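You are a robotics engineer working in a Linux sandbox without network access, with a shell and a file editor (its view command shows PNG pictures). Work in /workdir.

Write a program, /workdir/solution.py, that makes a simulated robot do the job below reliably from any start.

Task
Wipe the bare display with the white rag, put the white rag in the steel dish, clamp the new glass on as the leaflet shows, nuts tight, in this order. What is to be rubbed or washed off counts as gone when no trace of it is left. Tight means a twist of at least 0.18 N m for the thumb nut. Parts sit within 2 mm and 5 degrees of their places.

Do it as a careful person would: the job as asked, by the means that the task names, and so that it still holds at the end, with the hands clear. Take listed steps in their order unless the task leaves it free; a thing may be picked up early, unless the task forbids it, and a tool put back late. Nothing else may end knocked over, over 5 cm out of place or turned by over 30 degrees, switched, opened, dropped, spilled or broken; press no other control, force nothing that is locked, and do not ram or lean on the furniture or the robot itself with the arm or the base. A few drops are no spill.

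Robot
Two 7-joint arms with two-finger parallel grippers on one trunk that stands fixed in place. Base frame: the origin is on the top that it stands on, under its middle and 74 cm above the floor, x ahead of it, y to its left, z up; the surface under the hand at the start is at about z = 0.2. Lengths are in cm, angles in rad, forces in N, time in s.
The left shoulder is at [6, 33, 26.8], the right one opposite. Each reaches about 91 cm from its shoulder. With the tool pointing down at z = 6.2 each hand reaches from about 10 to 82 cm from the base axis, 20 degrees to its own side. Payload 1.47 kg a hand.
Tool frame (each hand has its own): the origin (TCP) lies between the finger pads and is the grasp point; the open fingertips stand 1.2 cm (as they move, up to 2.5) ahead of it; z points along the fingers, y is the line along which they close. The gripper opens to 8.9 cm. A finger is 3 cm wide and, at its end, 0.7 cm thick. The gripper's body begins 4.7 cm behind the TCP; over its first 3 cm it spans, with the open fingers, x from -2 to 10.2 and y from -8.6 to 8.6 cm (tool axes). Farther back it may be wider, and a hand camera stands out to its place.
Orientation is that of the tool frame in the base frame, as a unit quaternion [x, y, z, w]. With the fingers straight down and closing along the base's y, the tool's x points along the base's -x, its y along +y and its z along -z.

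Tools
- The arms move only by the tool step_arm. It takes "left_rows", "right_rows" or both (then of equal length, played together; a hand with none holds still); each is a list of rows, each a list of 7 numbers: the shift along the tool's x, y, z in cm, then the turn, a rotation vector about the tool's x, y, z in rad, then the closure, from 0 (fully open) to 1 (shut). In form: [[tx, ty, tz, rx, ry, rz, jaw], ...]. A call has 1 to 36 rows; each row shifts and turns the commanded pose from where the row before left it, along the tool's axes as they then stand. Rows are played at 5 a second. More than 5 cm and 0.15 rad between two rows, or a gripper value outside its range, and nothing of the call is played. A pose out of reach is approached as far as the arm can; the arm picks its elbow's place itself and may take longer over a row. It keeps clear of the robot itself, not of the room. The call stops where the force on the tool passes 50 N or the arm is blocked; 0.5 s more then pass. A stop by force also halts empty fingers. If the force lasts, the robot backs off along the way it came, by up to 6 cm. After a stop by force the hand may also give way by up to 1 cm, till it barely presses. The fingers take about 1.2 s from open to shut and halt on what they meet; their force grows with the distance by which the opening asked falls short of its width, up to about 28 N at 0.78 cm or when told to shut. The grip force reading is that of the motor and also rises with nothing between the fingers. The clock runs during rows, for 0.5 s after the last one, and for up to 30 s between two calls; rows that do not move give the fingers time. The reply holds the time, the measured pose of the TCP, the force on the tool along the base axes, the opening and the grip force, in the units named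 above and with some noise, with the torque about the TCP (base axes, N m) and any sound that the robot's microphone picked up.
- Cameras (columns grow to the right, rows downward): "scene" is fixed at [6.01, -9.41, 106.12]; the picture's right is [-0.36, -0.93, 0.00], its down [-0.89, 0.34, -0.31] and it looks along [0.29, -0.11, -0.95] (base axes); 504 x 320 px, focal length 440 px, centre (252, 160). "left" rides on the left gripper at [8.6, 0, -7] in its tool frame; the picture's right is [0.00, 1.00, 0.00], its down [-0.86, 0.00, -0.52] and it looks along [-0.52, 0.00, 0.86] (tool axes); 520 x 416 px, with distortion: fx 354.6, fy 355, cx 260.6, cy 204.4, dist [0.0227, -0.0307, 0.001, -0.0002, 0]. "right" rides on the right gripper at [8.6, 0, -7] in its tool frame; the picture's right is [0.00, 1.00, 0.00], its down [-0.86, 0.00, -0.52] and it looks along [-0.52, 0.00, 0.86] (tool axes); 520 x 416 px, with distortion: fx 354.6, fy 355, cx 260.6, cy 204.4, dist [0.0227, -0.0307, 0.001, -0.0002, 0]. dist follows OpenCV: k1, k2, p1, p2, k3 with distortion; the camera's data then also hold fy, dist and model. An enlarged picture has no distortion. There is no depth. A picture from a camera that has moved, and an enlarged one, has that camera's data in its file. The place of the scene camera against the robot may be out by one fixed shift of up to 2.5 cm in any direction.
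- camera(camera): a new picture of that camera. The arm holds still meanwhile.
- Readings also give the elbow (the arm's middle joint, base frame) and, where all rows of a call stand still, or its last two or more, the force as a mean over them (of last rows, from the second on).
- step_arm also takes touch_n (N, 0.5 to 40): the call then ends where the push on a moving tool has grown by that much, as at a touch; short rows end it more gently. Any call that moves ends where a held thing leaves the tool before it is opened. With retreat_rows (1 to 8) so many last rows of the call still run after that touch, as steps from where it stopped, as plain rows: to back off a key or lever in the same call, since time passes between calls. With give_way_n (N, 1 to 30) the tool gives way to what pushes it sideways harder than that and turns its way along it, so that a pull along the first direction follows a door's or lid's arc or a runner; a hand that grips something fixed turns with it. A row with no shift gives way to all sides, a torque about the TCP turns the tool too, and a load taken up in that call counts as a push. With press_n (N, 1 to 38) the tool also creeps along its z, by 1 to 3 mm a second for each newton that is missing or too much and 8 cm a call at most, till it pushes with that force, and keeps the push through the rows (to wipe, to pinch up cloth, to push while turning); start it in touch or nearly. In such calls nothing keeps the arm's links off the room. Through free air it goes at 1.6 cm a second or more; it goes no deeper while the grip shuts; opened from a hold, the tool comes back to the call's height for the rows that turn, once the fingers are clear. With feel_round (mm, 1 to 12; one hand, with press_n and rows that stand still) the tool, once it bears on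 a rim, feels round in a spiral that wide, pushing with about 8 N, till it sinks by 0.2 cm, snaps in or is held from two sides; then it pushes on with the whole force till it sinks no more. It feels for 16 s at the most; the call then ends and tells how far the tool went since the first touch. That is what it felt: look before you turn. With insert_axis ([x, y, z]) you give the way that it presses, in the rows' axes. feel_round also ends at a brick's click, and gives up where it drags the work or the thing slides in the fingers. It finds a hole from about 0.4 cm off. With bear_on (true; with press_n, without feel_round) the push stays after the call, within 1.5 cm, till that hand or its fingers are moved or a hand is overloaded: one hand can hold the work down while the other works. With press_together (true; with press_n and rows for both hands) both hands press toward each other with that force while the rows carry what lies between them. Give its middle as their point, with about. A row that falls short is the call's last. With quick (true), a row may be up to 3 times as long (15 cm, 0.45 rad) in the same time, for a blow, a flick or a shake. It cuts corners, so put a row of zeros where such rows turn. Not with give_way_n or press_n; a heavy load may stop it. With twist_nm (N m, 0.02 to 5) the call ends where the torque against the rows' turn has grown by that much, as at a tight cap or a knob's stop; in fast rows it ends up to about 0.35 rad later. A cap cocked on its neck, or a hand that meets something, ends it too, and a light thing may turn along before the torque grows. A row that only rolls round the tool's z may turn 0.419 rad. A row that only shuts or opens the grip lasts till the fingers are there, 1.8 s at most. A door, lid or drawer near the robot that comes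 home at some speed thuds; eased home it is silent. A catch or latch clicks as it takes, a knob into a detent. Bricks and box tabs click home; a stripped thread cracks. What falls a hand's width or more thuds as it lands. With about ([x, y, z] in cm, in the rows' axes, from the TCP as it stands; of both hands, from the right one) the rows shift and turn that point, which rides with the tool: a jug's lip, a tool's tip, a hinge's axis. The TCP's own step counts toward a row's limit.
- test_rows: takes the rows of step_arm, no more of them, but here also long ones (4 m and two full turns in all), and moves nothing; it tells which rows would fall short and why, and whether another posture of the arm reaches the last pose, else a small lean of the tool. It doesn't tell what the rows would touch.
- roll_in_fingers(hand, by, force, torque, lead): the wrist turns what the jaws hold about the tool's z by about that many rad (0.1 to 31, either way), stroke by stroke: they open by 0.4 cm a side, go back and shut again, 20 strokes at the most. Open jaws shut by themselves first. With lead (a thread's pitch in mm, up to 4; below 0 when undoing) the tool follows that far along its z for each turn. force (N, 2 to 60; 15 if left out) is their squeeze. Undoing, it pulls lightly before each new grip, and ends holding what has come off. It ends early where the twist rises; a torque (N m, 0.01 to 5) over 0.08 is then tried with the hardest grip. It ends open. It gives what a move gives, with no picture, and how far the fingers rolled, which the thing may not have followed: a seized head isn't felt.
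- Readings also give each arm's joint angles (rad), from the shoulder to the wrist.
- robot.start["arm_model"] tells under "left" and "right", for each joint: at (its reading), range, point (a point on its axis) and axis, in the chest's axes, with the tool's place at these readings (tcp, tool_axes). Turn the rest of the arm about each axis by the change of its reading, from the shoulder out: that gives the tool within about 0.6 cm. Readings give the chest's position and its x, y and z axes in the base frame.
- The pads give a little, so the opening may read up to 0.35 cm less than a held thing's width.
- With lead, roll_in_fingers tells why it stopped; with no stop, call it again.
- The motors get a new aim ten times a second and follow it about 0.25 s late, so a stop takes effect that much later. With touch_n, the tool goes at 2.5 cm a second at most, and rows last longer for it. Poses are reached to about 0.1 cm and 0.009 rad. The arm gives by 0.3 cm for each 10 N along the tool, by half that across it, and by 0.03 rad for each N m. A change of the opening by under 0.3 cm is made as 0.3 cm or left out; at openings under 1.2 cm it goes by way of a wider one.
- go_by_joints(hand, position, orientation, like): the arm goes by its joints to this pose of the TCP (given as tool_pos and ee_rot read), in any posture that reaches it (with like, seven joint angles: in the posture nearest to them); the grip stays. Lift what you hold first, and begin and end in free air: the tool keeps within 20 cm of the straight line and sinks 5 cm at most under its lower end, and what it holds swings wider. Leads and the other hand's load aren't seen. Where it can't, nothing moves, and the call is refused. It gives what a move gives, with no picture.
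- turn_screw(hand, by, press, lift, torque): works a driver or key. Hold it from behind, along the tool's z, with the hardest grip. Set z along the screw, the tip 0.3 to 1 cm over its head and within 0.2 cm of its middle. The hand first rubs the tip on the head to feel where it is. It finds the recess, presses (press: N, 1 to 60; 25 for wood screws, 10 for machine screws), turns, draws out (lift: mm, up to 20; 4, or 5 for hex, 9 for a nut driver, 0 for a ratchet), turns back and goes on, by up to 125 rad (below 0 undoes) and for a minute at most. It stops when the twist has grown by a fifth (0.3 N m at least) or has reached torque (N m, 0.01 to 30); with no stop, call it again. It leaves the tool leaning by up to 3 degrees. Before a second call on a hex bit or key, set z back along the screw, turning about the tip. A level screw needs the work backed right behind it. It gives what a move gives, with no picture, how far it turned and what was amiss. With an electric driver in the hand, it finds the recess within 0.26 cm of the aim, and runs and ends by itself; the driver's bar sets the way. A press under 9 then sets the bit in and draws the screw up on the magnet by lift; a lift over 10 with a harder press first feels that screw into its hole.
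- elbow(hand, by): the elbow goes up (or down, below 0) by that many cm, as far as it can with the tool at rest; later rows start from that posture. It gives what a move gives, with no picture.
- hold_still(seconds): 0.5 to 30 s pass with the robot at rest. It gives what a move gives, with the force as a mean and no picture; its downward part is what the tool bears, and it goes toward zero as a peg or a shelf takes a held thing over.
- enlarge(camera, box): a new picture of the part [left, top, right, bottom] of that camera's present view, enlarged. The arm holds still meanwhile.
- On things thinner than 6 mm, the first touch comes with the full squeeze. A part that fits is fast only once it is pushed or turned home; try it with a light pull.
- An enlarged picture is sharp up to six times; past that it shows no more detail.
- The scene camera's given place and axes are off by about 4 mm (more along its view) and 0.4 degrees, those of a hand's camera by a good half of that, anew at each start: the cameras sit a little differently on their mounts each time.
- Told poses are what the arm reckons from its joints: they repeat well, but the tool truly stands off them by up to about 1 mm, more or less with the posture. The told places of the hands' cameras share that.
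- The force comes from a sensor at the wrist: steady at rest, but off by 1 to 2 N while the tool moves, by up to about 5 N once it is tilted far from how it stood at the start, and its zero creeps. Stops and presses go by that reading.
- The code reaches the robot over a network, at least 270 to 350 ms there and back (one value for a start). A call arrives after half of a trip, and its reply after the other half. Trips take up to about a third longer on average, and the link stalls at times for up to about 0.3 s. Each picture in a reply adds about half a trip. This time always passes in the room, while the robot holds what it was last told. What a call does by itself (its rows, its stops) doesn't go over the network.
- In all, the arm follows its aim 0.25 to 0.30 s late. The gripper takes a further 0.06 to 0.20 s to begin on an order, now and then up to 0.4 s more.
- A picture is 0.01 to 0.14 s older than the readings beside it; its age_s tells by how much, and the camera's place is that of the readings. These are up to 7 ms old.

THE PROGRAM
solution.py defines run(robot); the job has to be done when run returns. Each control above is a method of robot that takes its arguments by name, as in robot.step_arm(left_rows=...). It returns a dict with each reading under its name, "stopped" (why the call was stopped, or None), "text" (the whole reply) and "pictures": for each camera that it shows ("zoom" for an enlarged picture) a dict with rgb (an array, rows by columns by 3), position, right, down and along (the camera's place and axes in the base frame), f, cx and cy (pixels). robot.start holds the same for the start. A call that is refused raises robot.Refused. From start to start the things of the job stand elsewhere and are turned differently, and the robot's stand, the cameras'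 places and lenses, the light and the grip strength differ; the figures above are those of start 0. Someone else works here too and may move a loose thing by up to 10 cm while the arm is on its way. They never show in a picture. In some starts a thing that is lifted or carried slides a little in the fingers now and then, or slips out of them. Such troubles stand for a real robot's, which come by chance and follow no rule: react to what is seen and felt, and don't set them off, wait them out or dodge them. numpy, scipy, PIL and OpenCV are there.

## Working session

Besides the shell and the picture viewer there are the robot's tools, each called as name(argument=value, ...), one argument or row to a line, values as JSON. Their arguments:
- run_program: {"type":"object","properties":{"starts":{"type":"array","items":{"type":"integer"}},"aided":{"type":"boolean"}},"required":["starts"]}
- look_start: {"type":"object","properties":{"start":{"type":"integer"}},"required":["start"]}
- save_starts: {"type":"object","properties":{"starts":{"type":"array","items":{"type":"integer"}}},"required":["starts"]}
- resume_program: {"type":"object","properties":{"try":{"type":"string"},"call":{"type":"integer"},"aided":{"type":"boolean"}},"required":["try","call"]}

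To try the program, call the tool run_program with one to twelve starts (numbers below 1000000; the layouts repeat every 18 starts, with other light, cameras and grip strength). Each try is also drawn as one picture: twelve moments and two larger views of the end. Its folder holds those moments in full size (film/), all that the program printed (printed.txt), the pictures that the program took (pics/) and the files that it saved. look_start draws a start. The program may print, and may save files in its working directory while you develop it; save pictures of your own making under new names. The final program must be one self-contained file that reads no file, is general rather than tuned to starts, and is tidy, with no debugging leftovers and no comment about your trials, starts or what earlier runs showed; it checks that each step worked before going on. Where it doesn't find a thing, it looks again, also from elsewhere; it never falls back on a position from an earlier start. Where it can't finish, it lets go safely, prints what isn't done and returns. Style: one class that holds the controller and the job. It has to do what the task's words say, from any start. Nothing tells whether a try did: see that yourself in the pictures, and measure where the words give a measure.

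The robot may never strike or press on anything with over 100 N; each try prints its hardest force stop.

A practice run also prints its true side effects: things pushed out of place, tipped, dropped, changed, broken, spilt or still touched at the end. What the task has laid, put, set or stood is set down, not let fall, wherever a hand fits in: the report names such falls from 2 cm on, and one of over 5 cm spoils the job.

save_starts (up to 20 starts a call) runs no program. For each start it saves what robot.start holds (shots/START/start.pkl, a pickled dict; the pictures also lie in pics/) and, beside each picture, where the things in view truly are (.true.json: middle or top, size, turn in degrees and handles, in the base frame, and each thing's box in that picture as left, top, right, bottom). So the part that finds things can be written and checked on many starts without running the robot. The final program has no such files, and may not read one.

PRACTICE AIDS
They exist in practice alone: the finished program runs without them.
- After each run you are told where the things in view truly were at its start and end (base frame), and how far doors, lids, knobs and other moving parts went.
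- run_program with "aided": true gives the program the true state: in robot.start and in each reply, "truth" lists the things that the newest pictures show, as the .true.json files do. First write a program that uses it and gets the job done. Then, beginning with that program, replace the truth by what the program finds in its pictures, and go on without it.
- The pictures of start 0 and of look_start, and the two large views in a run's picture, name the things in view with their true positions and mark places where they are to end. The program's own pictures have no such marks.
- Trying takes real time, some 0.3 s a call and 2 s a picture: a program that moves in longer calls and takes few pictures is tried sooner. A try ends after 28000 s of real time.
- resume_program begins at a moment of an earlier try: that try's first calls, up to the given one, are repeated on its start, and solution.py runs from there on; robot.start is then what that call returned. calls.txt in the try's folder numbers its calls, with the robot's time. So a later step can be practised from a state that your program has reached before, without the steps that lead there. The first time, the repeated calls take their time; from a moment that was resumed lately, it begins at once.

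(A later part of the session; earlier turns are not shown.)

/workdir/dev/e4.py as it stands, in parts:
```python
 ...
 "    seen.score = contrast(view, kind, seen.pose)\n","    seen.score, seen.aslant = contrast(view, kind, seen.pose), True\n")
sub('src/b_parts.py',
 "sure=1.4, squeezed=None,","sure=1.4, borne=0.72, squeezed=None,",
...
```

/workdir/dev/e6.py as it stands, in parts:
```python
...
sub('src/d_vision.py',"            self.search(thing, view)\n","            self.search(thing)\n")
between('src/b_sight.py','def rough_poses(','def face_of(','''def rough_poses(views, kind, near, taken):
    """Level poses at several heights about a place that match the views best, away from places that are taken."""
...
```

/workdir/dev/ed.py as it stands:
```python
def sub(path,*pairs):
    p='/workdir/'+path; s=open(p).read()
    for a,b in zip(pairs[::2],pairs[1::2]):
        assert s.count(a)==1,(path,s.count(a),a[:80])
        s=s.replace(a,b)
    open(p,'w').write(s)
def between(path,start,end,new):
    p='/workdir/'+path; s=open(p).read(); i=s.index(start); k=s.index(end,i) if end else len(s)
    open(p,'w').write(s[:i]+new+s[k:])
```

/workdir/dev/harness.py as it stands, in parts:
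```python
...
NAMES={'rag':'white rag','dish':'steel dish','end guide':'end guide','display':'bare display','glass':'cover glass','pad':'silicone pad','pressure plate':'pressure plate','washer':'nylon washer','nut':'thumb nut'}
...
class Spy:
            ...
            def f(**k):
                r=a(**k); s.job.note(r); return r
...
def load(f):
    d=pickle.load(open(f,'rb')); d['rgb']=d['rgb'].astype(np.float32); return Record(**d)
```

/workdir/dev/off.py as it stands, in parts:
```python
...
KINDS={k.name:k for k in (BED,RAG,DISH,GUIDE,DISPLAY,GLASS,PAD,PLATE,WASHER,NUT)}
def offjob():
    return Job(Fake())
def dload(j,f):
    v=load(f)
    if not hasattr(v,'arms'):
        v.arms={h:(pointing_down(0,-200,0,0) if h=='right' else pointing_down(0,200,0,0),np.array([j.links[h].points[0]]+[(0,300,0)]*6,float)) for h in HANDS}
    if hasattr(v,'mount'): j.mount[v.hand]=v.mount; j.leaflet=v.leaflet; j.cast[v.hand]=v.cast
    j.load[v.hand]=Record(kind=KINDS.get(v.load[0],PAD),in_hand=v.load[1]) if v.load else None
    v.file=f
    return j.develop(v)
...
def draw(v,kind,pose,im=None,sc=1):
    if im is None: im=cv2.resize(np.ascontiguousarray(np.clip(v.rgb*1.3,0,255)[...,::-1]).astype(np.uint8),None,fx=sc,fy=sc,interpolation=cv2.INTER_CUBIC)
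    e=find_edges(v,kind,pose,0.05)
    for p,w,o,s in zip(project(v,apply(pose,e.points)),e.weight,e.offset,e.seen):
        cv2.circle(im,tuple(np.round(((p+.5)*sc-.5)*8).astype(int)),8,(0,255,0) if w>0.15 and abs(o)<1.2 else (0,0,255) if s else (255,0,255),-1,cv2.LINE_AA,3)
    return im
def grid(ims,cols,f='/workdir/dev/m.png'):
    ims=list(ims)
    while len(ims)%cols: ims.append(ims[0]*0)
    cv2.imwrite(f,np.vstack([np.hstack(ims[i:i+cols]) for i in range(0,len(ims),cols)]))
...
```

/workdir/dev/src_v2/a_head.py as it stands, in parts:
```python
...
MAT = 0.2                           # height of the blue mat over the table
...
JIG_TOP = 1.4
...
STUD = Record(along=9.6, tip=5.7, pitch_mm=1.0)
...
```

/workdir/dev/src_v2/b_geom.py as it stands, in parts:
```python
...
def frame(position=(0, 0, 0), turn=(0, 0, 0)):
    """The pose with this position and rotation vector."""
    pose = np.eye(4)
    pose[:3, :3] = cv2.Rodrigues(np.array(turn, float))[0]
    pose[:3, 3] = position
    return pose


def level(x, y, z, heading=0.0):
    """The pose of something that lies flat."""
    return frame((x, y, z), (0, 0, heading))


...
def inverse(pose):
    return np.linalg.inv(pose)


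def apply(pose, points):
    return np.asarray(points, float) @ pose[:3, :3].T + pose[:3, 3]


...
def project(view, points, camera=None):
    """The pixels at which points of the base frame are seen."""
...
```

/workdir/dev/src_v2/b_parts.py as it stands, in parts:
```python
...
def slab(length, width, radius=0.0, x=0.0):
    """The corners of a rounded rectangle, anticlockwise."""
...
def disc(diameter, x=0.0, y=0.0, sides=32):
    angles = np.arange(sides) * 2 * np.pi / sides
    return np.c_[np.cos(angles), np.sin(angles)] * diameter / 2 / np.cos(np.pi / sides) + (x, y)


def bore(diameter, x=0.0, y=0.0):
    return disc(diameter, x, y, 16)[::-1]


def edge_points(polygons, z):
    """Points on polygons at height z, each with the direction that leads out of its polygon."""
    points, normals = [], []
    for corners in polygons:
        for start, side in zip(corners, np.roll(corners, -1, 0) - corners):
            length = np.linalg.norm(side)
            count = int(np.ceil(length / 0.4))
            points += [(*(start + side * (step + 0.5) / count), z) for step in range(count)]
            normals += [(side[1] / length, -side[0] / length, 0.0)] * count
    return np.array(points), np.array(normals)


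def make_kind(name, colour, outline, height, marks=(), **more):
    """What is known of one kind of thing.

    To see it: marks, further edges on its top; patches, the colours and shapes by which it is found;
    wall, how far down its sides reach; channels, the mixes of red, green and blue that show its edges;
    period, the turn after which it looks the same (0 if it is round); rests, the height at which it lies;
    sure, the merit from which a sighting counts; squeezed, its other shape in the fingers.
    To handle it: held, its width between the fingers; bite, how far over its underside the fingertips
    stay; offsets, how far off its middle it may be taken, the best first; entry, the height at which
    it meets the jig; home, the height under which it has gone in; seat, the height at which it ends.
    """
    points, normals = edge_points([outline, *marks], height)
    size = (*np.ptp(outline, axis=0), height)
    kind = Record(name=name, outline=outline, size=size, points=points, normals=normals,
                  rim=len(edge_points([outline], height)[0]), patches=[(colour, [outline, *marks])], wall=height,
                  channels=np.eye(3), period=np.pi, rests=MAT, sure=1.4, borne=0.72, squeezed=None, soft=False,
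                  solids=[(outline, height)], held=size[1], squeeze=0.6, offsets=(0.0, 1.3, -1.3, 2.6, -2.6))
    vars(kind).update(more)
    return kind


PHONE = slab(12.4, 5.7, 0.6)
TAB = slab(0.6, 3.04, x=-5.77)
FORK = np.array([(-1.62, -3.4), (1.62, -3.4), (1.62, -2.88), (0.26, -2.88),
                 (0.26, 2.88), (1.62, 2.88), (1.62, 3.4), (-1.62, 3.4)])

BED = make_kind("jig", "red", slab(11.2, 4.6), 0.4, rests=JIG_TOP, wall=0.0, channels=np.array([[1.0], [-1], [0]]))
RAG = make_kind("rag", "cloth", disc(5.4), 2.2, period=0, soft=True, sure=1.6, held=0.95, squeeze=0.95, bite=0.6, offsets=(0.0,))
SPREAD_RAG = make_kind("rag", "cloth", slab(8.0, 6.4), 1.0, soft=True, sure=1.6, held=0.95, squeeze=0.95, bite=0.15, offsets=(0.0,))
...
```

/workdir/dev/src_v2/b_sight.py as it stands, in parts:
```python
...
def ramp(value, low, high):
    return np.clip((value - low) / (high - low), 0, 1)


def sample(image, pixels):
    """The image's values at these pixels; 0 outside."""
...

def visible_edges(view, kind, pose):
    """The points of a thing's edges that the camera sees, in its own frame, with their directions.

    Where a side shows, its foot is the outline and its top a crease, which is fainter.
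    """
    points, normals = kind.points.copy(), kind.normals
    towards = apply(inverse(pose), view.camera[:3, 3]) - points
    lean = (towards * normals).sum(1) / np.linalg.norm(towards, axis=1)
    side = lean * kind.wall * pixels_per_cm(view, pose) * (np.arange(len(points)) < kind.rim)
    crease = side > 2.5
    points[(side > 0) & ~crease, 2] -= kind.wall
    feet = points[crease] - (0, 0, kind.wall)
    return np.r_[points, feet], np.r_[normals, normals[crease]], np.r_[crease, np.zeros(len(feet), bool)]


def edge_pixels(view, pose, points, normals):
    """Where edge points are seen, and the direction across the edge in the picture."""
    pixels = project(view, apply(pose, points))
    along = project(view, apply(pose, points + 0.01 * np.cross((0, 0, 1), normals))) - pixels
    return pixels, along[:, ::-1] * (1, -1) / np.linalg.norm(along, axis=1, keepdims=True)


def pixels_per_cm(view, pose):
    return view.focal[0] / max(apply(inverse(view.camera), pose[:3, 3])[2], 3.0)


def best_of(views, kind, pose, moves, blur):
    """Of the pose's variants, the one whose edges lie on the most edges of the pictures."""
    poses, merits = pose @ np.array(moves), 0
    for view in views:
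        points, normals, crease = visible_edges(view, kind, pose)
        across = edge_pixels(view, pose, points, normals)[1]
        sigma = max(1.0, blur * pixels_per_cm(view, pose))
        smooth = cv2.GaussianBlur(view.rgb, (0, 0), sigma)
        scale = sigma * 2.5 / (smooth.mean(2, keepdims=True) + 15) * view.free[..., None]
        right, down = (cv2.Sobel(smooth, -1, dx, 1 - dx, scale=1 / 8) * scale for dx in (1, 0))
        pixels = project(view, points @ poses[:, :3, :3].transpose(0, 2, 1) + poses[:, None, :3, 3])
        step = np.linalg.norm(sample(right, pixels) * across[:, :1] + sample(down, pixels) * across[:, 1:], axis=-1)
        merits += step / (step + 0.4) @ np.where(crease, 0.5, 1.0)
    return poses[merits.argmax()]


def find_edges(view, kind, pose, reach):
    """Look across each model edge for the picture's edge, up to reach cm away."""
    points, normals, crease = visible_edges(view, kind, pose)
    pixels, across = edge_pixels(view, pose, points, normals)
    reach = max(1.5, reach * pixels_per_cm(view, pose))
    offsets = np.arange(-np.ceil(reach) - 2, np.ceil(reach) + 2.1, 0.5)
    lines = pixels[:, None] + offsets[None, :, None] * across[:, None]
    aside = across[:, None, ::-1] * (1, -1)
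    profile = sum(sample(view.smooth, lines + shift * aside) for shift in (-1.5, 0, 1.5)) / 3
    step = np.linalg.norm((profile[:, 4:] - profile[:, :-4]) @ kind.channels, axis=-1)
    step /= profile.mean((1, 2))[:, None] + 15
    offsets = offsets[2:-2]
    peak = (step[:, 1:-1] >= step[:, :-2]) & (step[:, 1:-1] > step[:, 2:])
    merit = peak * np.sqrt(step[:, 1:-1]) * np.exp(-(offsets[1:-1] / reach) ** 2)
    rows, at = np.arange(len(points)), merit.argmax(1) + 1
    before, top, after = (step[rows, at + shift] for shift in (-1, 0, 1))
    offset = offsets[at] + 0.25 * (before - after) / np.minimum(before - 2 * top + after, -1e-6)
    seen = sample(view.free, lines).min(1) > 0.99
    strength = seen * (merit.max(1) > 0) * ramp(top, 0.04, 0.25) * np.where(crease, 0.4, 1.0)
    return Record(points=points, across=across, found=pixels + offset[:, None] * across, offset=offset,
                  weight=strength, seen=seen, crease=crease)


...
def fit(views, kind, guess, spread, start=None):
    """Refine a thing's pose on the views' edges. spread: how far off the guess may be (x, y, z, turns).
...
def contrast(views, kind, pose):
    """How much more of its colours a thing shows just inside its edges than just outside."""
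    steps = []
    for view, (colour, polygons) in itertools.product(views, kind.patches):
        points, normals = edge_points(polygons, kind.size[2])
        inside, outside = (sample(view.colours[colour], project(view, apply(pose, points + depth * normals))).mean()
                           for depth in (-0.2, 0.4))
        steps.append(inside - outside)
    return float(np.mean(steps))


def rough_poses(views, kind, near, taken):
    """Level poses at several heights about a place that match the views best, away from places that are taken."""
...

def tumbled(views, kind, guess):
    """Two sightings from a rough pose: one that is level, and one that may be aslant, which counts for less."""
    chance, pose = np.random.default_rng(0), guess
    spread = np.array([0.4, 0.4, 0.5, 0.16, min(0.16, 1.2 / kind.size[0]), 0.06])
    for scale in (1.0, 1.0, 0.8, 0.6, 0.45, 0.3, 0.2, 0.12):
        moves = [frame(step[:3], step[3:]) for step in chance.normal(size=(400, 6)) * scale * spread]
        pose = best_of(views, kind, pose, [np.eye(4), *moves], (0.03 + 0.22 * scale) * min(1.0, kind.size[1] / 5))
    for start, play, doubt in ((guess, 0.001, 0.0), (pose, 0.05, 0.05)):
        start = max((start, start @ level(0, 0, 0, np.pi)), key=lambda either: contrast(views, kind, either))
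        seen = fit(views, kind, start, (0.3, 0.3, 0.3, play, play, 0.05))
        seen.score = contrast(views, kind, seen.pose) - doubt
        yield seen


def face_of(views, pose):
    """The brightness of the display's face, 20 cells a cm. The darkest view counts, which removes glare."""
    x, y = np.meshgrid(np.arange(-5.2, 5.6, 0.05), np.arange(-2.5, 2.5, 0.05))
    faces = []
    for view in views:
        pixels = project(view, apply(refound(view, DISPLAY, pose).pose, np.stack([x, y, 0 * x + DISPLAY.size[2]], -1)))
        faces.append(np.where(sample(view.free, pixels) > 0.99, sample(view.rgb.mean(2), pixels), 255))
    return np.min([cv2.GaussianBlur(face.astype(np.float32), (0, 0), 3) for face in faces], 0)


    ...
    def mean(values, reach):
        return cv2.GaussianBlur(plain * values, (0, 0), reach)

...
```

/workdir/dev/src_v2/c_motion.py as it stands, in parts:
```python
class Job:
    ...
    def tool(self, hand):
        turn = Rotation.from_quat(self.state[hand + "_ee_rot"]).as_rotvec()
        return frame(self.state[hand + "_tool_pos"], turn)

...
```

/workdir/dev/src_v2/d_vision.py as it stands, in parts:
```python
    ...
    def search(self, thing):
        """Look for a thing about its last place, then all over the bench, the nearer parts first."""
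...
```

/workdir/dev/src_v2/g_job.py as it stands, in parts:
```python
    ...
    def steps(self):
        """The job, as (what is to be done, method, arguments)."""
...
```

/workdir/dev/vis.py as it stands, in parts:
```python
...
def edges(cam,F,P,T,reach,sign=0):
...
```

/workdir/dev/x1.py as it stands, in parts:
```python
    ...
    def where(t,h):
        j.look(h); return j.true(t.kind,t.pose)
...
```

```bash
cd /workdir && cat > dev/e7.py <<'E'
from ed import *
between('src/b_parts.py','def edge_points','PHONE = slab','''def edge_points(polygons, z):
    """Points on polygons at height z, each with the direction that leads out of its polygon."""
    points, normals = [], []
    for corners in polygons:
        for start, side in zip(corners, np.roll(corners, -1, 0) - corners):
            length = np.linalg.norm(side)
            count = int(np.ceil(length / 0.4))
            points += [(*(start + side * (step + 0.5) / count), z) for step in range(count)]
            normals += [(side[1] / length, -side[0] / length, 0.0)] * count
    return np.reshape(points, (-1, 3)), np.reshape(normals, (-1, 3))


def make_faces(outline, height, wall, marks=(), collar=()):
    """A thing's edges on its top and on its underside, where a collar may stand out."""
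    faces = []
    for rim, end, faint in ((height, height, ()), (height - wall, 0.0, collar)):
        parts = [edge_points([outline], rim), edge_points(marks, end), edge_points(faint, end)]
        part = np.repeat(range(3), [len(points) for points, _ in parts])
        points, normals = (np.concatenate(column) for column in zip(*parts))
        faces.append(Record(points=points, normals=normals, rim=part == 0, faint=part == 2, z=rim))
    return faces


def make_kind(name, colour, outline, height, marks=(), wall=None, collar=(), **more):
    """What is known of one kind of thing.

    To see it: marks, further edges on its faces; wall, how far down its sides reach; patches, the colours
    and shapes by which it is found; channels, the mixes of red, green and blue that show its edges;
    period, the turn after which it looks the same (0 if it is round); rests, the height at which it lies;
    falls, the turns in which it can come to rest after a fall; sure, the merit from which a sighting counts;
    borne, the share of its edges that must show after a fall; squeezed, its other shape in the fingers.
    To handle it: solids, what the fingers must keep clear of; held, its width between them; squeeze, how much
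    further they are told to shut; bite, how far over its underside their tips stay; offsets, how far off its
    middle it may be taken, the best first; entry, the height at which it meets the jig; home, the height
    under which it has gone in; seat, the height at which it ends.
    """
    size, wall = (*np.ptp(outline, axis=0), height), height if wall is None else wall
    kind = Record(name=name, size=size, wall=wall, faces=make_faces(outline, height, wall, marks, collar),
                  middle=frame((0, 0, height - wall / 2)), patches=[(colour, [outline, *marks])],
                  channels=np.eye(3), period=np.pi, rests=MAT, falls=(), sure=1.4, borne=0.72, squeezed=None,
                  soft=False, solids=[(outline, height)], held=size[1], squeeze=0.6,
                  offsets=(0.0, 1.3, -1.3, 2.6, -2.6))
    vars(kind).update(more)
    return kind


''')
between('src/b_parts.py','BED = make_kind',None,'''BED = make_kind("jig", "red", slab(11.2, 4.6), 0.4, wall=0.0, rests=JIG_TOP, channels=np.array([[1.0], [-1], [0]]))
RAG, SPREAD_RAG = (make_kind("rag", "cloth", outline, height, period=period, bite=bite, soft=True, sure=1.6,
                             held=0.95, squeeze=0.95, offsets=(0.0,))
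                   for outline, height, period, bite in ((disc(5.4), 2.2, 0, 0.6), (slab(8.0, 6.4), 1.0, np.pi, 0.15)))
DISH = make_kind("dish", "grey", slab(12.5, 10.0, 1.3), 2.2, sure=1.1, borne=0.45,
                 solids=[(slab(12.5, 10.0), 0.4)] + [(slab(12.5, 0.8) + (0, y), 2.2) for y in (-4.6, 4.6)]
                 + [(slab(0.8, 10.0, x=x), 2.2) for x in (-5.85, 5.85)])
GUIDE = make_kind("end guide", "blue", FORK, 1.2, [bore(0.55, -0.69, y) for y in (-2, 2)], period=2 * np.pi,
                  falls=[(0, np.pi / 2, 0), (0, -np.pi / 2, 0)], sure=1.2, bite=0.3, offsets=(0.0,),
                  entry=2.6, home=1.8, seat=JIG_TOP)
DISPLAY = make_kind("display", "black", PHONE, 0.3, [TAB], patches=[("black", [PHONE]), ("orange", [TAB])],
                    period=2 * np.pi, rests=1.3, sure=1.05, bite=-0.18, entry=2.6, home=2.25, seat=1.8)
GLASS = make_kind("glass", "white", PHONE, 0.2, [slab(10.4, 5.08)[::-1]], rests=1.3, bite=-0.27,
                  entry=2.6, home=2.47, seat=2.1)
PAD = make_kind("pad", "red", slab(12.2, 5.5, 0.6), 0.75, borne=0.6, bite=0.15, entry=2.6, home=2.44, seat=2.27,
                squeezed=make_kind("pad", "red", slab(12.2, 5.35, 0.6), 0.75))
PLATE = make_kind("pressure plate", "dark", slab(22.0, 5.0), 0.8, [bore(0.74, x) for x in (-STUD.along, STUD.along)],
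                  squeeze=0.9, bite=0.15, offsets=(2.4, -2.4, 4.0, -4.0, 5.5, -5.5, 7.0, -7.0),
                  entry=STUD.tip, home=3.3, seat=2.9)
WASHER = make_kind("washer", "white", disc(2.0), 0.5, [bore(0.67)], period=0, sure=1.35, bite=0.0,
                   offsets=(0.0, 0.7, -0.7), entry=STUD.tip, home=4.1, seat=3.7)
NUT = make_kind("nut", "brass", disc(2.67), 1.4, [bore(0.68)], wall=1.0, collar=[disc(1.4, sides=16)], period=0,
                falls=[(np.pi, 0, 0)] + [(x, y, 0) for x, y in disc(np.pi, sides=8) * np.cos(np.pi / 8)],
                sure=1.1, borne=0.3, held=2.7, bite=0.3, offsets=(0.0, 0.7, -0.7), entry=STUD.tip, home=5.2, seat=4.8)
''')
between('src/b_sight.py','def visible_edges','def pixels_per_cm','''def visible_edges(view, faces, pose):
    """The points of a thing's edges that the camera sees, their pixels, and the way into the thing from there.

    Where a side shows, its far edge is the outline and its near edge a crease, which is fainter.
    """
    eye = apply(inverse(pose), view.camera[:3, 3])
    face, other = faces if eye[2] > (faces[0].z + faces[1].z) / 2 else faces[::-1]
    points, normals, wall = face.points.copy(), face.normals, face.z - other.z
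    lean = ((eye - points) * normals).sum(1) / np.linalg.norm(eye - points, axis=1)
    side = lean * abs(wall) * pixels_per_cm(view, pose) * face.rim
    crease = side > 2.5
    points[(side > 0) & ~crease, 2] -= wall
    points, normals = np.r_[points, points[crease] - (0, 0, wall)], np.r_[normals, normals[crease]]
    pixels = project(view, apply(pose, points))
    along = project(view, apply(pose, points + np.cross((0, 0, np.copysign(0.01, wall)), normals))) - pixels
    return Record(points=points, pixels=pixels, crease=np.r_[crease | face.faint, np.zeros(crease.sum(), bool)],
                  across=along[:, ::-1] * (1, -1) / np.linalg.norm(along, axis=1, keepdims=True))


''')
sub('src/b_sight.py','''        points, normals, crease = visible_edges(view, kind, pose)
        across = edge_pixels(view, pose, points, normals)[1]
''','''        edges = visible_edges(view, kind.faces, pose)
''','''        pixels = project(view, points @ poses[:, :3, :3].transpose(0, 2, 1) + poses[:, None, :3, 3])
        step = np.linalg.norm(sample(right, pixels) * across[:, :1] + sample(down, pixels) * across[:, 1:], axis=-1)
        merits += step / (step + 0.4) @ np.where(crease, 0.5, 1.0)
''','''        pixels = project(view, edges.points @ poses[:, :3, :3].transpose(0, 2, 1) + poses[:, None, :3, 3])
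        step = sample(right, pixels) * edges.across[:, :1] + sample(down, pixels) * edges.across[:, 1:]
        step = np.linalg.norm(step, axis=-1)
        merits += step / (step + 0.4) @ np.where(edges.crease, 0.5, 1.0)
''','''    points, normals, crease = visible_edges(view, kind, pose)
    pixels, across = edge_pixels(view, pose, points, normals)
    reach''','''    edges = visible_edges(view, kind.faces, pose)
    pixels, across = edges.pixels, edges.across
    reach''','rows, at = np.arange(len(points))','rows, at = np.arange(len(pixels))',
'''    offset = offsets[at] + 0.25 * (before - after) / np.minimum(before - 2 * top + after, -1e-6)
    seen = sample(view.free, lines).min(1) > 0.99
    strength = seen * (merit.max(1) > 0) * ramp(top, 0.04, 0.25) * np.where(crease, 0.4, 1.0)
    return Record(points=points, across=across, found=pixels + offset[:, None] * across, offset=offset,
                  weight=strength, seen=seen, crease=crease)
''','''    edges.offset = offsets[at] + 0.25 * (before - after) / np.minimum(before - 2 * top + after, -1e-6)
    edges.found = pixels + edges.offset[:, None] * across
    edges.seen = sample(view.free, lines).min(1) > 0.99
    edges.weight = edges.seen * (merit.max(1) > 0) * ramp(top, 0.04, 0.25) * np.where(edges.crease, 0.4, 1.0)
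    return edges
''','''        points, normals = edge_points(polygons, kind.size[2])
        inside, outside = (sample(view.colours[colour], project(view, apply(pose, points + depth * normals))).mean()
                           for depth in (-0.2, 0.4))
        steps.append(inside - outside)
''','''        edges = visible_edges(view, make_faces(polygons[0], kind.size[2], kind.wall, polygons[1:]), pose)
        inside, outside = (sample(view.colours[colour], edges.pixels + depth * pixels_per_cm(view, pose) * edges.across)
                           for depth in (0.18, -0.35))
        steps.append((inside - outside)[~edges.crease].mean())
''')
between('src/b_sight.py','def tumbled','def face_of','''def tumbled(views, kind, guess):
    """Sightings from a rough pose: one that is level, and some that may be aslant or toppled, which count for less."""
    chance, starts = np.random.default_rng(0), [(guess, 0.001, 0.0)]
    spread = np.array([0.4, 0.4, 0.5, 0.16, min(0.16, 1.2 / kind.size[0]), 0.06])
    for fall in ((0, 0, 0), *kind.falls):
        pose = guess @ kind.middle @ frame(turn=fall) @ inverse(kind.middle)
        for scale in (1.0, 1.0, 0.8, 0.6, 0.45, 0.3, 0.2, 0.12):
            moves = [frame(step[:3], step[3:]) for step in chance.normal(size=(400, 6)) * scale * spread]
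            pose = best_of(views, kind, pose, [np.eye(4), *moves], (0.03 + 0.22 * scale) * min(1.0, kind.size[1] / 5))
        starts.append((pose, 0.05, 0.05))
    for start, play, doubt in starts:
        start = max((start, start @ level(0, 0, 0, np.pi)), key=lambda either: contrast(views, kind, either))
        seen = fit(views, kind, start, (0.3, 0.3, 0.3, play, play, 0.05))
        seen.score = contrast(views, kind, seen.pose) - doubt
        yield seen


''')
sub('dev/off.py','e=find_edges(v,kind,pose,0.05)','e=find_edges(v,kind,pose,0.05)')
E
cd dev && python3 e7.py && sh build.sh final && cat > m10.py <<'E'
from off import *
import time,re
j=offjob(); j.mat=slab(200,200)
# every pair of consecutive look_from views made in examine, with the thing truly near
def pairs(pat,kinds):
    for d in sorted(glob.glob('/workdir/runs/'+pat)):
        seen=set()
        for l in open(d+'/log.txt'):
            m=re.search(r'examine (\d+) ([a-z ]+) (True|False)',l)
            if m and m.group(2) in kinds:
                n=int(m.group(1)); fs=[glob.glob(f'{d}/v{k:03d}_*look_from*') for k in (n-1,n)]
                if not all(fs): continue
                V=[dload(j,f[0]) for f in fs]; kind=KINDS[m.group(2)]
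                mid=(V[0].tool[:2,3]+V[1].tool[:2,3])/2
                T=[t for t in V[1].now if t['name']==NAMES[kind.name] and np.hypot(*(np.array(t['centre'][:2])-mid))<5]
                if not T: continue
                t=min(T,key=lambda t:np.hypot(*(np.array(t['centre'][:2])-mid))); key=(kind.name,*t['centre'])
                if key in seen: continue
                seen.add(key); yield d[-3:],n,kind,V,t,mid
if __name__=='__main__':
  ims=[]
  for run,n,kind,V,t,mid in pairs(sys.argv[1],sys.argv[2].split(',')):
    t0=time.time(); G=rough_poses(V,kind,level(*mid,0),[])
    F=[s for p in G for s in tumbled(V,kind,p)]
    if not F: print(run,n,kind.name,'none',t['tilt']); continue
    F.sort(key=lambda s:-s.score-s.support); b=F[0]; c=b.pose@frame((0,0,kind.size[2]/2)); tl=lambda p:np.degrees(np.arccos(p[2,2]))
    alt=[s for s in F if abs(tl(s.pose)-tl(c))>30]
    print(run,n,kind.name,'%.2f+%.2f'%(b.score,b.support),(c[:3,3]-t['centre']).round(2),'tilt %.0f/%s'%(tl(c),t['tilt']),'alt %.2f t%.0f'%(alt[0].score+alt[0].support,tl(alt[0].pose)) if alt else '','%d %.1fs'%(len(G),time.time()-t0),flush=True)
    for v in V:
        im=draw(v,kind,b.pose,sc=3); p=project(v,c[:3,3])*3; r=3*pixels_per_cm(v,c)*(kind.size[1]/2+1.2)
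        ims.append(cv2.resize(cv2.getRectSubPix(im,(int(2*r),)*2,tuple(map(float,p))),(150,150),interpolation=cv2.INTER_AREA))
  grid(ims,10)
E
python3 m10.py '028_*' 'nut,end guide'
```

```text
420 65 nut 0.85+0.72 [-5.18  4.86  0.16] tilt 0/0 alt 1.37 t175 4 12.1s
420 75 nut 0.60+0.80 [-0.11  0.04  0.06] tilt 177/180 alt 1.29 t13 4 12.9s
421 18 end guide 0.85+0.92 [ 0.02 -0.05 -0.  ] tilt 16/162 alt 0.74 t104 4 5.3s
421 23 end guide 0.95+0.94 [ 0.11 -0.1  -0.01] tilt 0/180 alt 0.88 t106 4 5.0s
421 93 nut 0.54+0.91 [3.56 6.81 0.05] tilt 0/180 alt 1.17 t174 4 14.3s
421 103 nut 0.62+0.91 [-0.04  0.11  0.08] tilt 0/0 alt 1.29 t177 4 13.9s
422 113 nut 0.77+0.70 [-0.13 -0.04 -0.33] tilt 37/144 alt 1.38 t149 4 13.0s
423 72 nut 0.78+0.96 [ 0.02 -0.13  0.05] tilt 0/0 alt 1.39 t178 4 15.2s
423 82 nut 0.81+0.92 [ 0.03 -0.16  0.06] tilt 0/0 alt 1.32 t177 4 12.3s
424 16 end guide 0.61+0.97 [-0.03  0.05  0.14] tilt 90/90 alt 0.64 t0 4 5.2s
424 88 nut 0.48+0.70 [-0.08 -0.01  0.15] tilt 89/90 alt 0.75 t39 4 12.9s
424 112 nut 0.59+0.81 [-0.09 -0.02  0.13] tilt 39/40 alt 1.23 t140 4 12.3s
425 16 end guide 0.84+0.91 [0.11 0.07 0.  ] tilt 0/0 alt 0.87 t71 4 4.9s
425 68 nut 0.82+0.84 [0.14 0.05 0.07] tilt 4/0 alt 1.25 t177 4 13.6s
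425 78 nut 0.65+0.86 [-0.2   0.    0.12] tilt 0/0 alt 1.29 t177 4 13.8s
426 18 end guide 0.91+0.92 [ 0.02 -0.04  0.06] tilt 0/0 alt 0.85 t63 4 6.5s
426 75 nut 0.57+0.79 [ 0.09 -0.11  0.14] tilt 0/0 alt 1.18 t173 4 12.8s
426 85 nut 0.59+0.81 [0.   0.07 0.13] tilt 0/0 alt 1.18 t179 4 12.2s
427 66 nut 0.83+0.90 [-0.01  0.12  0.1 ] tilt 0/0 alt 1.26 t178 4 12.5s
427 74 nut 0.59+0.82 [ 0.06 -0.08  0.12] tilt 0/0 alt 1.19 t178 4 11.7s
428 17 end guide 0.95+0.89 [-0.11 -0.07  0.02] tilt 0/0 alt 0.79 t57 4 4.7s
428 66 nut 0.76+0.81 [-0.08 -0.04  0.13] tilt 1/0 alt 1.31 t178 4 11.8s
428 76 nut 0.61+0.80 [ 0.11 -0.03  0.02] tilt 177/180 alt 1.32 t13 4 11.7s
428 82 nut 0.93+0.91 [0.07 0.06 0.03] tilt 179/180 alt 1.38 t1 4 11.5s
429 17 end guide 0.88+0.93 [ 0.08 -0.05 -0.02] tilt 1/0 alt 0.90 t43 4 4.4s
429 21 end guide 0.95+0.93 [ 0.09 -0.04 -0.01] tilt 0/0 alt 0.88 t40 4 4.6s
429 72 nut 0.52+0.86 [ 0.05 -0.06  0.05] tilt 89/90 alt 0.83 t0 4 11.1s
429 96 nut 0.77+0.94 [ 0.1  -0.1  -0.03] tilt 180/180 alt 1.52 t0 4 12.1s
430 16 end guide 0.88+0.96 [ 0.01 -0.17  0.03] tilt 0/0 alt 0.87 t121 4 4.6s
430 20 end guide 0.84+0.94 [ 0.01 -0.09  0.05] tilt 8/8 alt 0.50 t82 4 4.5s
430 73 nut 0.72+0.82 [-7.13  5.37  0.11] tilt 4/180 alt 1.32 t173 4 12.0s
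430 85 nut 0.61+0.86 [0.04 0.05 0.01] tilt 179/180 alt 1.36 t14 4 11.5s
431 66 nut 0.65+0.74 [ 0.06 -0.09  0.12] tilt 0/0 alt 1.21 t177 4 11.6s
431 76 nut 0.65+0.79 [0.1  0.05 0.15] tilt 0/0 alt 1.23 t178 4 12.5s
```

View /workdir/dev/m.png

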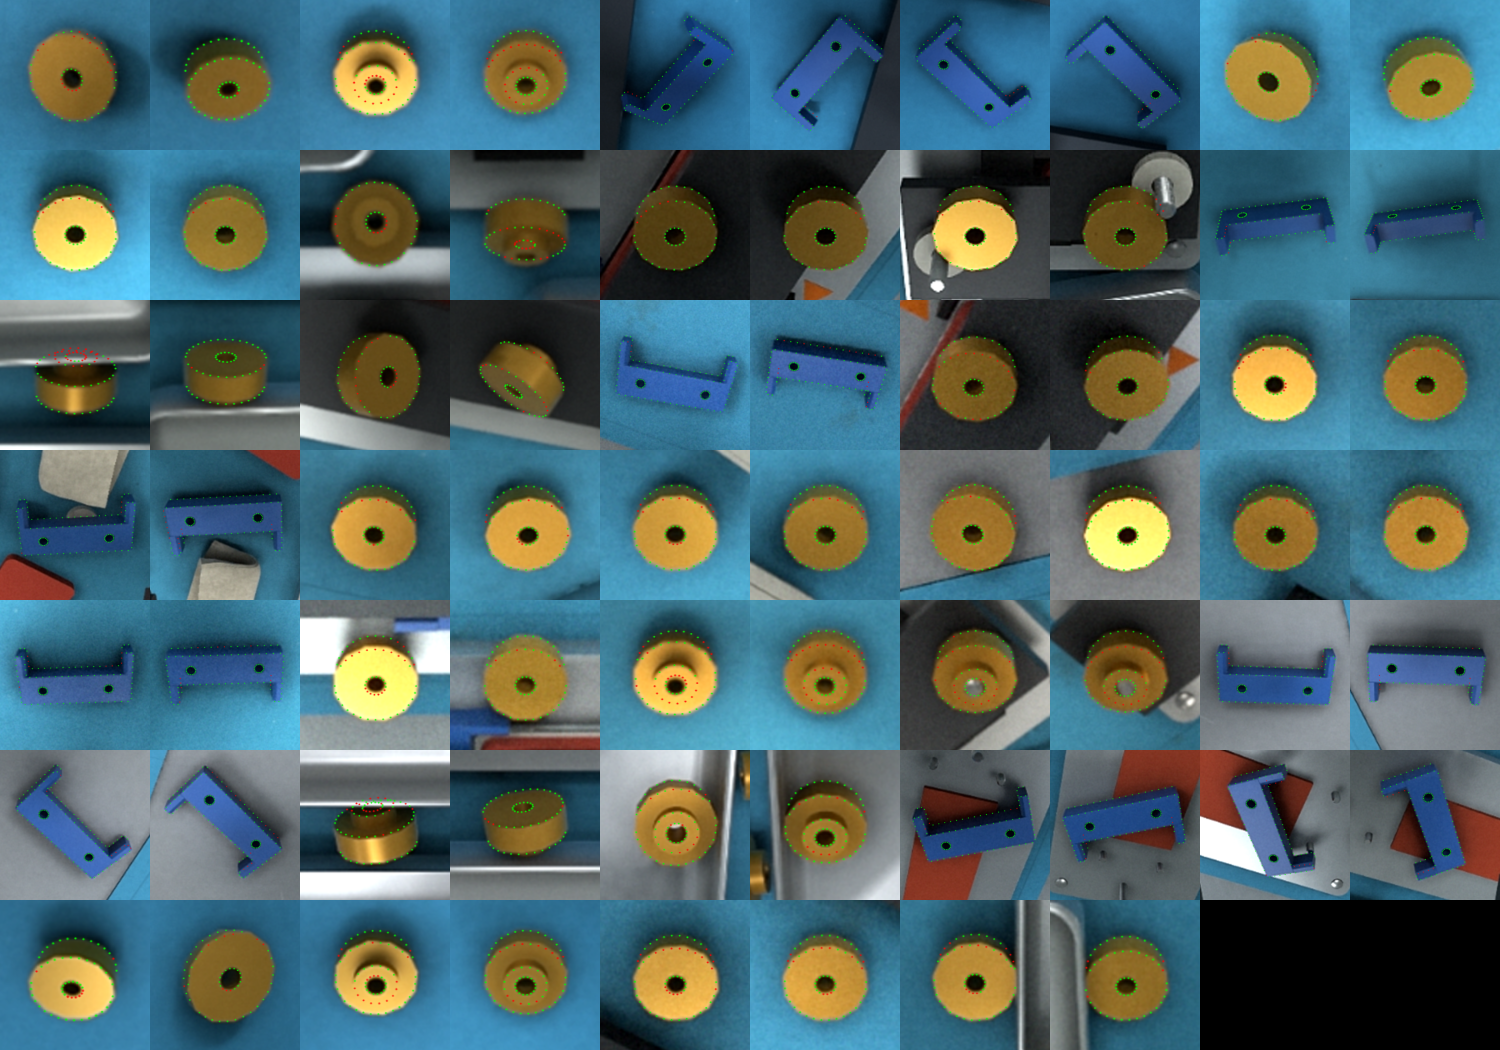

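```bash
cd /workdir && grep -n "def tumbled" -A 20 src/b_sight.py | head -30
```

```text
296:def tumbled(views, kind, guess):
297-    """Sightings from a rough pose: one that is level, and some that may be aslant or toppled, which count for less."""
298-    chance, starts = np.random.default_rng(0), [(guess, 0.001, 0.0)]
299-    spread = np.array([0.4, 0.4, 0.5, 0.16, min(0.16, 1.2 / kind.size[0]), 0.06])
300-    for fall in ((0, 0, 0), *kind.falls):
301-        pose = guess @ kind.middle @ frame(turn=fall) @ inverse(kind.middle)
302-        for scale in (1.0, 1.0, 0.8, 0.6, 0.45, 0.3, 0.2, 0.12):
303-            moves = [frame(step[:3], step[3:]) for step in chance.normal(size=(400, 6)) * scale * spread]
304-            pose = best_of(views, kind, pose, [np.eye(4), *moves], (0.03 + 0.22 * scale) * min(1.0, kind.size[1] / 5))
305-        starts.append((pose, 0.05, 0.05))
306-    for start, play, doubt in starts:
307-        start = max((start, start @ level(0, 0, 0, np.pi)), key=lambda either: contrast(views, kind, either))
308-        seen = fit(views, kind, start, (0.3, 0.3, 0.3, play, play, 0.05))
309-        seen.score = contrast(views, kind, seen.pose) - doubt
310-        yield seen
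311-
312-
313-def face_of(views, pose):
314-    """The brightness of the display's face, 20 cells a cm. The darkest view counts, which removes glare."""
315-    x, y = np.meshgrid(np.arange(-5.2, 5.6, 0.05), np.arange(-2.5, 2.5, 0.05))
316-    faces = []
```

```bash
cd /workdir/dev && cat > m11.py <<'E'
from m10 import *
C=[c for c in pairs('028_*',['nut']) if (c[0],c[1]) not in (('420',65),('421',93),('430',73))]
S=[]
for run,n,kind,V,t,mid in C:
    G=rough_poses(V,kind,level(*mid,0),[])[:2]
    F=[s for p in G for s in tumbled(V,kind,p)]
    ok=[s for s in F if abs(np.degrees(np.arccos(s.pose[2,2]))-t['tilt'])<20]; b=max(ok,key=lambda s:s.score+s.support)
    S.append((run,n,[(v.file) for v in V],b.pose,t))
pickle.dump(S,open('nuts.pkl','wb'))
E
python3 m11.py; cat > m12.py <<'E'
from m10 import *
S=[(r,n,[dload(j,f) for f in fs],p,t) for r,n,fs,p,t in pickle.load(open('nuts.pkl','rb'))]
for wall,h,bo,D in ((1.0,1.4,.68,2.67),(0.9,1.4,.68,2.67),(0.8,1.4,.68,2.67),(0.7,1.4,.68,2.67),(0.8,1.4,.62,2.67),(0.8,1.4,.62,2.72),(0.9,1.4,.62,2.72)):
    k=make_kind('nut','brass',disc(D),h,[bore(bo)],wall=wall,collar=[disc(1.4,sides=16)])
    R=[]
    for r,n,V,p,t in S:
        f=fit(V,k,p,(0.3,0.3,0.3,.05,.05,.05)); c=f.pose@frame((0,0,h/2))
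        e=np.concatenate([np.minimum(np.abs(x.offset),1.5)[(x.weight>0.2)&~x.crease] for v in V for x in [find_edges(v,k,f.pose,0.08)]])
        R.append((t['tilt'],f.support,e.mean(),c[2,3]-t['centre'][2],np.degrees(np.arccos(c[2,2]))-t['tilt']))
    R=np.array(R); print(wall,h,bo,D,'up',R[R[:,0]<5,1:].mean(0),'flip',R[R[:,0]>175,1:].mean(0),'other',R[(R[:,0]>5)&(R[:,0]<175),1:].mean(0))
E
python3 m12.py
```

```text
1.0 1.4 0.68 2.67 up [0.85 0.49 0.11 0.32] flip [ 0.85  0.49  0.02 -1.98] other [0.79 0.54 0.09 1.11]
0.9 1.4 0.68 2.67 up [0.73 0.63 0.11 0.43] flip [ 0.75  0.68  0.06 -1.79] other [ 0.76  0.55  0.11 -0.24]
0.8 1.4 0.68 2.67 up [0.64 0.72 0.12 0.38] flip [ 0.58  0.82  0.06 -2.33] other [0.64 0.7  0.11 0.59]
0.7 1.4 0.68 2.67 up [0.64 0.69 0.12 0.37] flip [ 0.55  0.82  0.06 -2.29] other [0.61 0.64 0.1  0.87]
0.8 1.4 0.62 2.67 up [0.73 0.64 0.09 0.43] flip [ 0.62  0.73  0.06 -1.99] other [0.69 0.63 0.09 0.61]
0.8 1.4 0.62 2.72 up [0.84 0.43 0.06 0.24] flip [ 0.83  0.56  0.1  -1.12] other [0.74 0.54 0.08 0.73]
0.9 1.4 0.62 2.72 up [0.94 0.3  0.06 0.23] flip [ 0.93  0.36  0.06 -0.83] other [0.88 0.35 0.08 0.14]
```

```bash
cd /workdir/dev && sed -i 's/^for wall,h,bo,D in .*/for wall,h,bo,D in ((0.9,1.4,.62,2.73),(0.95,1.4,.62,2.73),(1.0,1.4,.62,2.73),(0.9,1.4,.58,2.73),(0.9,1.4,.65,2.73),(0.9,1.4,.62,2.76),(0.85,1.4,.62,2.76)):/' m12.py && python3 m12.py
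```

```text
0.9 1.4 0.62 2.73 up [0.93 0.26 0.06 0.21] flip [ 0.93  0.33  0.06 -0.79] other [0.88 0.35 0.07 0.23]
0.95 1.4 0.62 2.73 up [0.93 0.26 0.07 0.22] flip [ 0.91  0.32  0.03 -1.21] other [0.85 0.39 0.08 0.88]
1.0 1.4 0.62 2.73 up [0.94 0.3  0.07 0.27] flip [ 0.89  0.36  0.01 -1.56] other [0.78 0.48 0.08 1.12]
0.9 1.4 0.58 2.73 up [0.93 0.3  0.06 0.22] flip [ 0.92  0.33  0.06 -0.87] other [0.88 0.33 0.07 0.04]
0.9 1.4 0.65 2.73 up [0.93 0.32 0.06 0.22] flip [ 0.91  0.38  0.06 -1.17] other [0.87 0.39 0.08 0.39]
0.9 1.4 0.62 2.76 up [0.93 0.25 0.06 0.29] flip [ 0.93  0.31  0.06 -0.87] other [0.88 0.35 0.07 0.55]
0.85 1.4 0.62 2.76 up [0.93 0.26 0.05 0.28] flip [ 0.92  0.33  0.09 -0.63] other [0.87 0.39 0.08 0.28]
```

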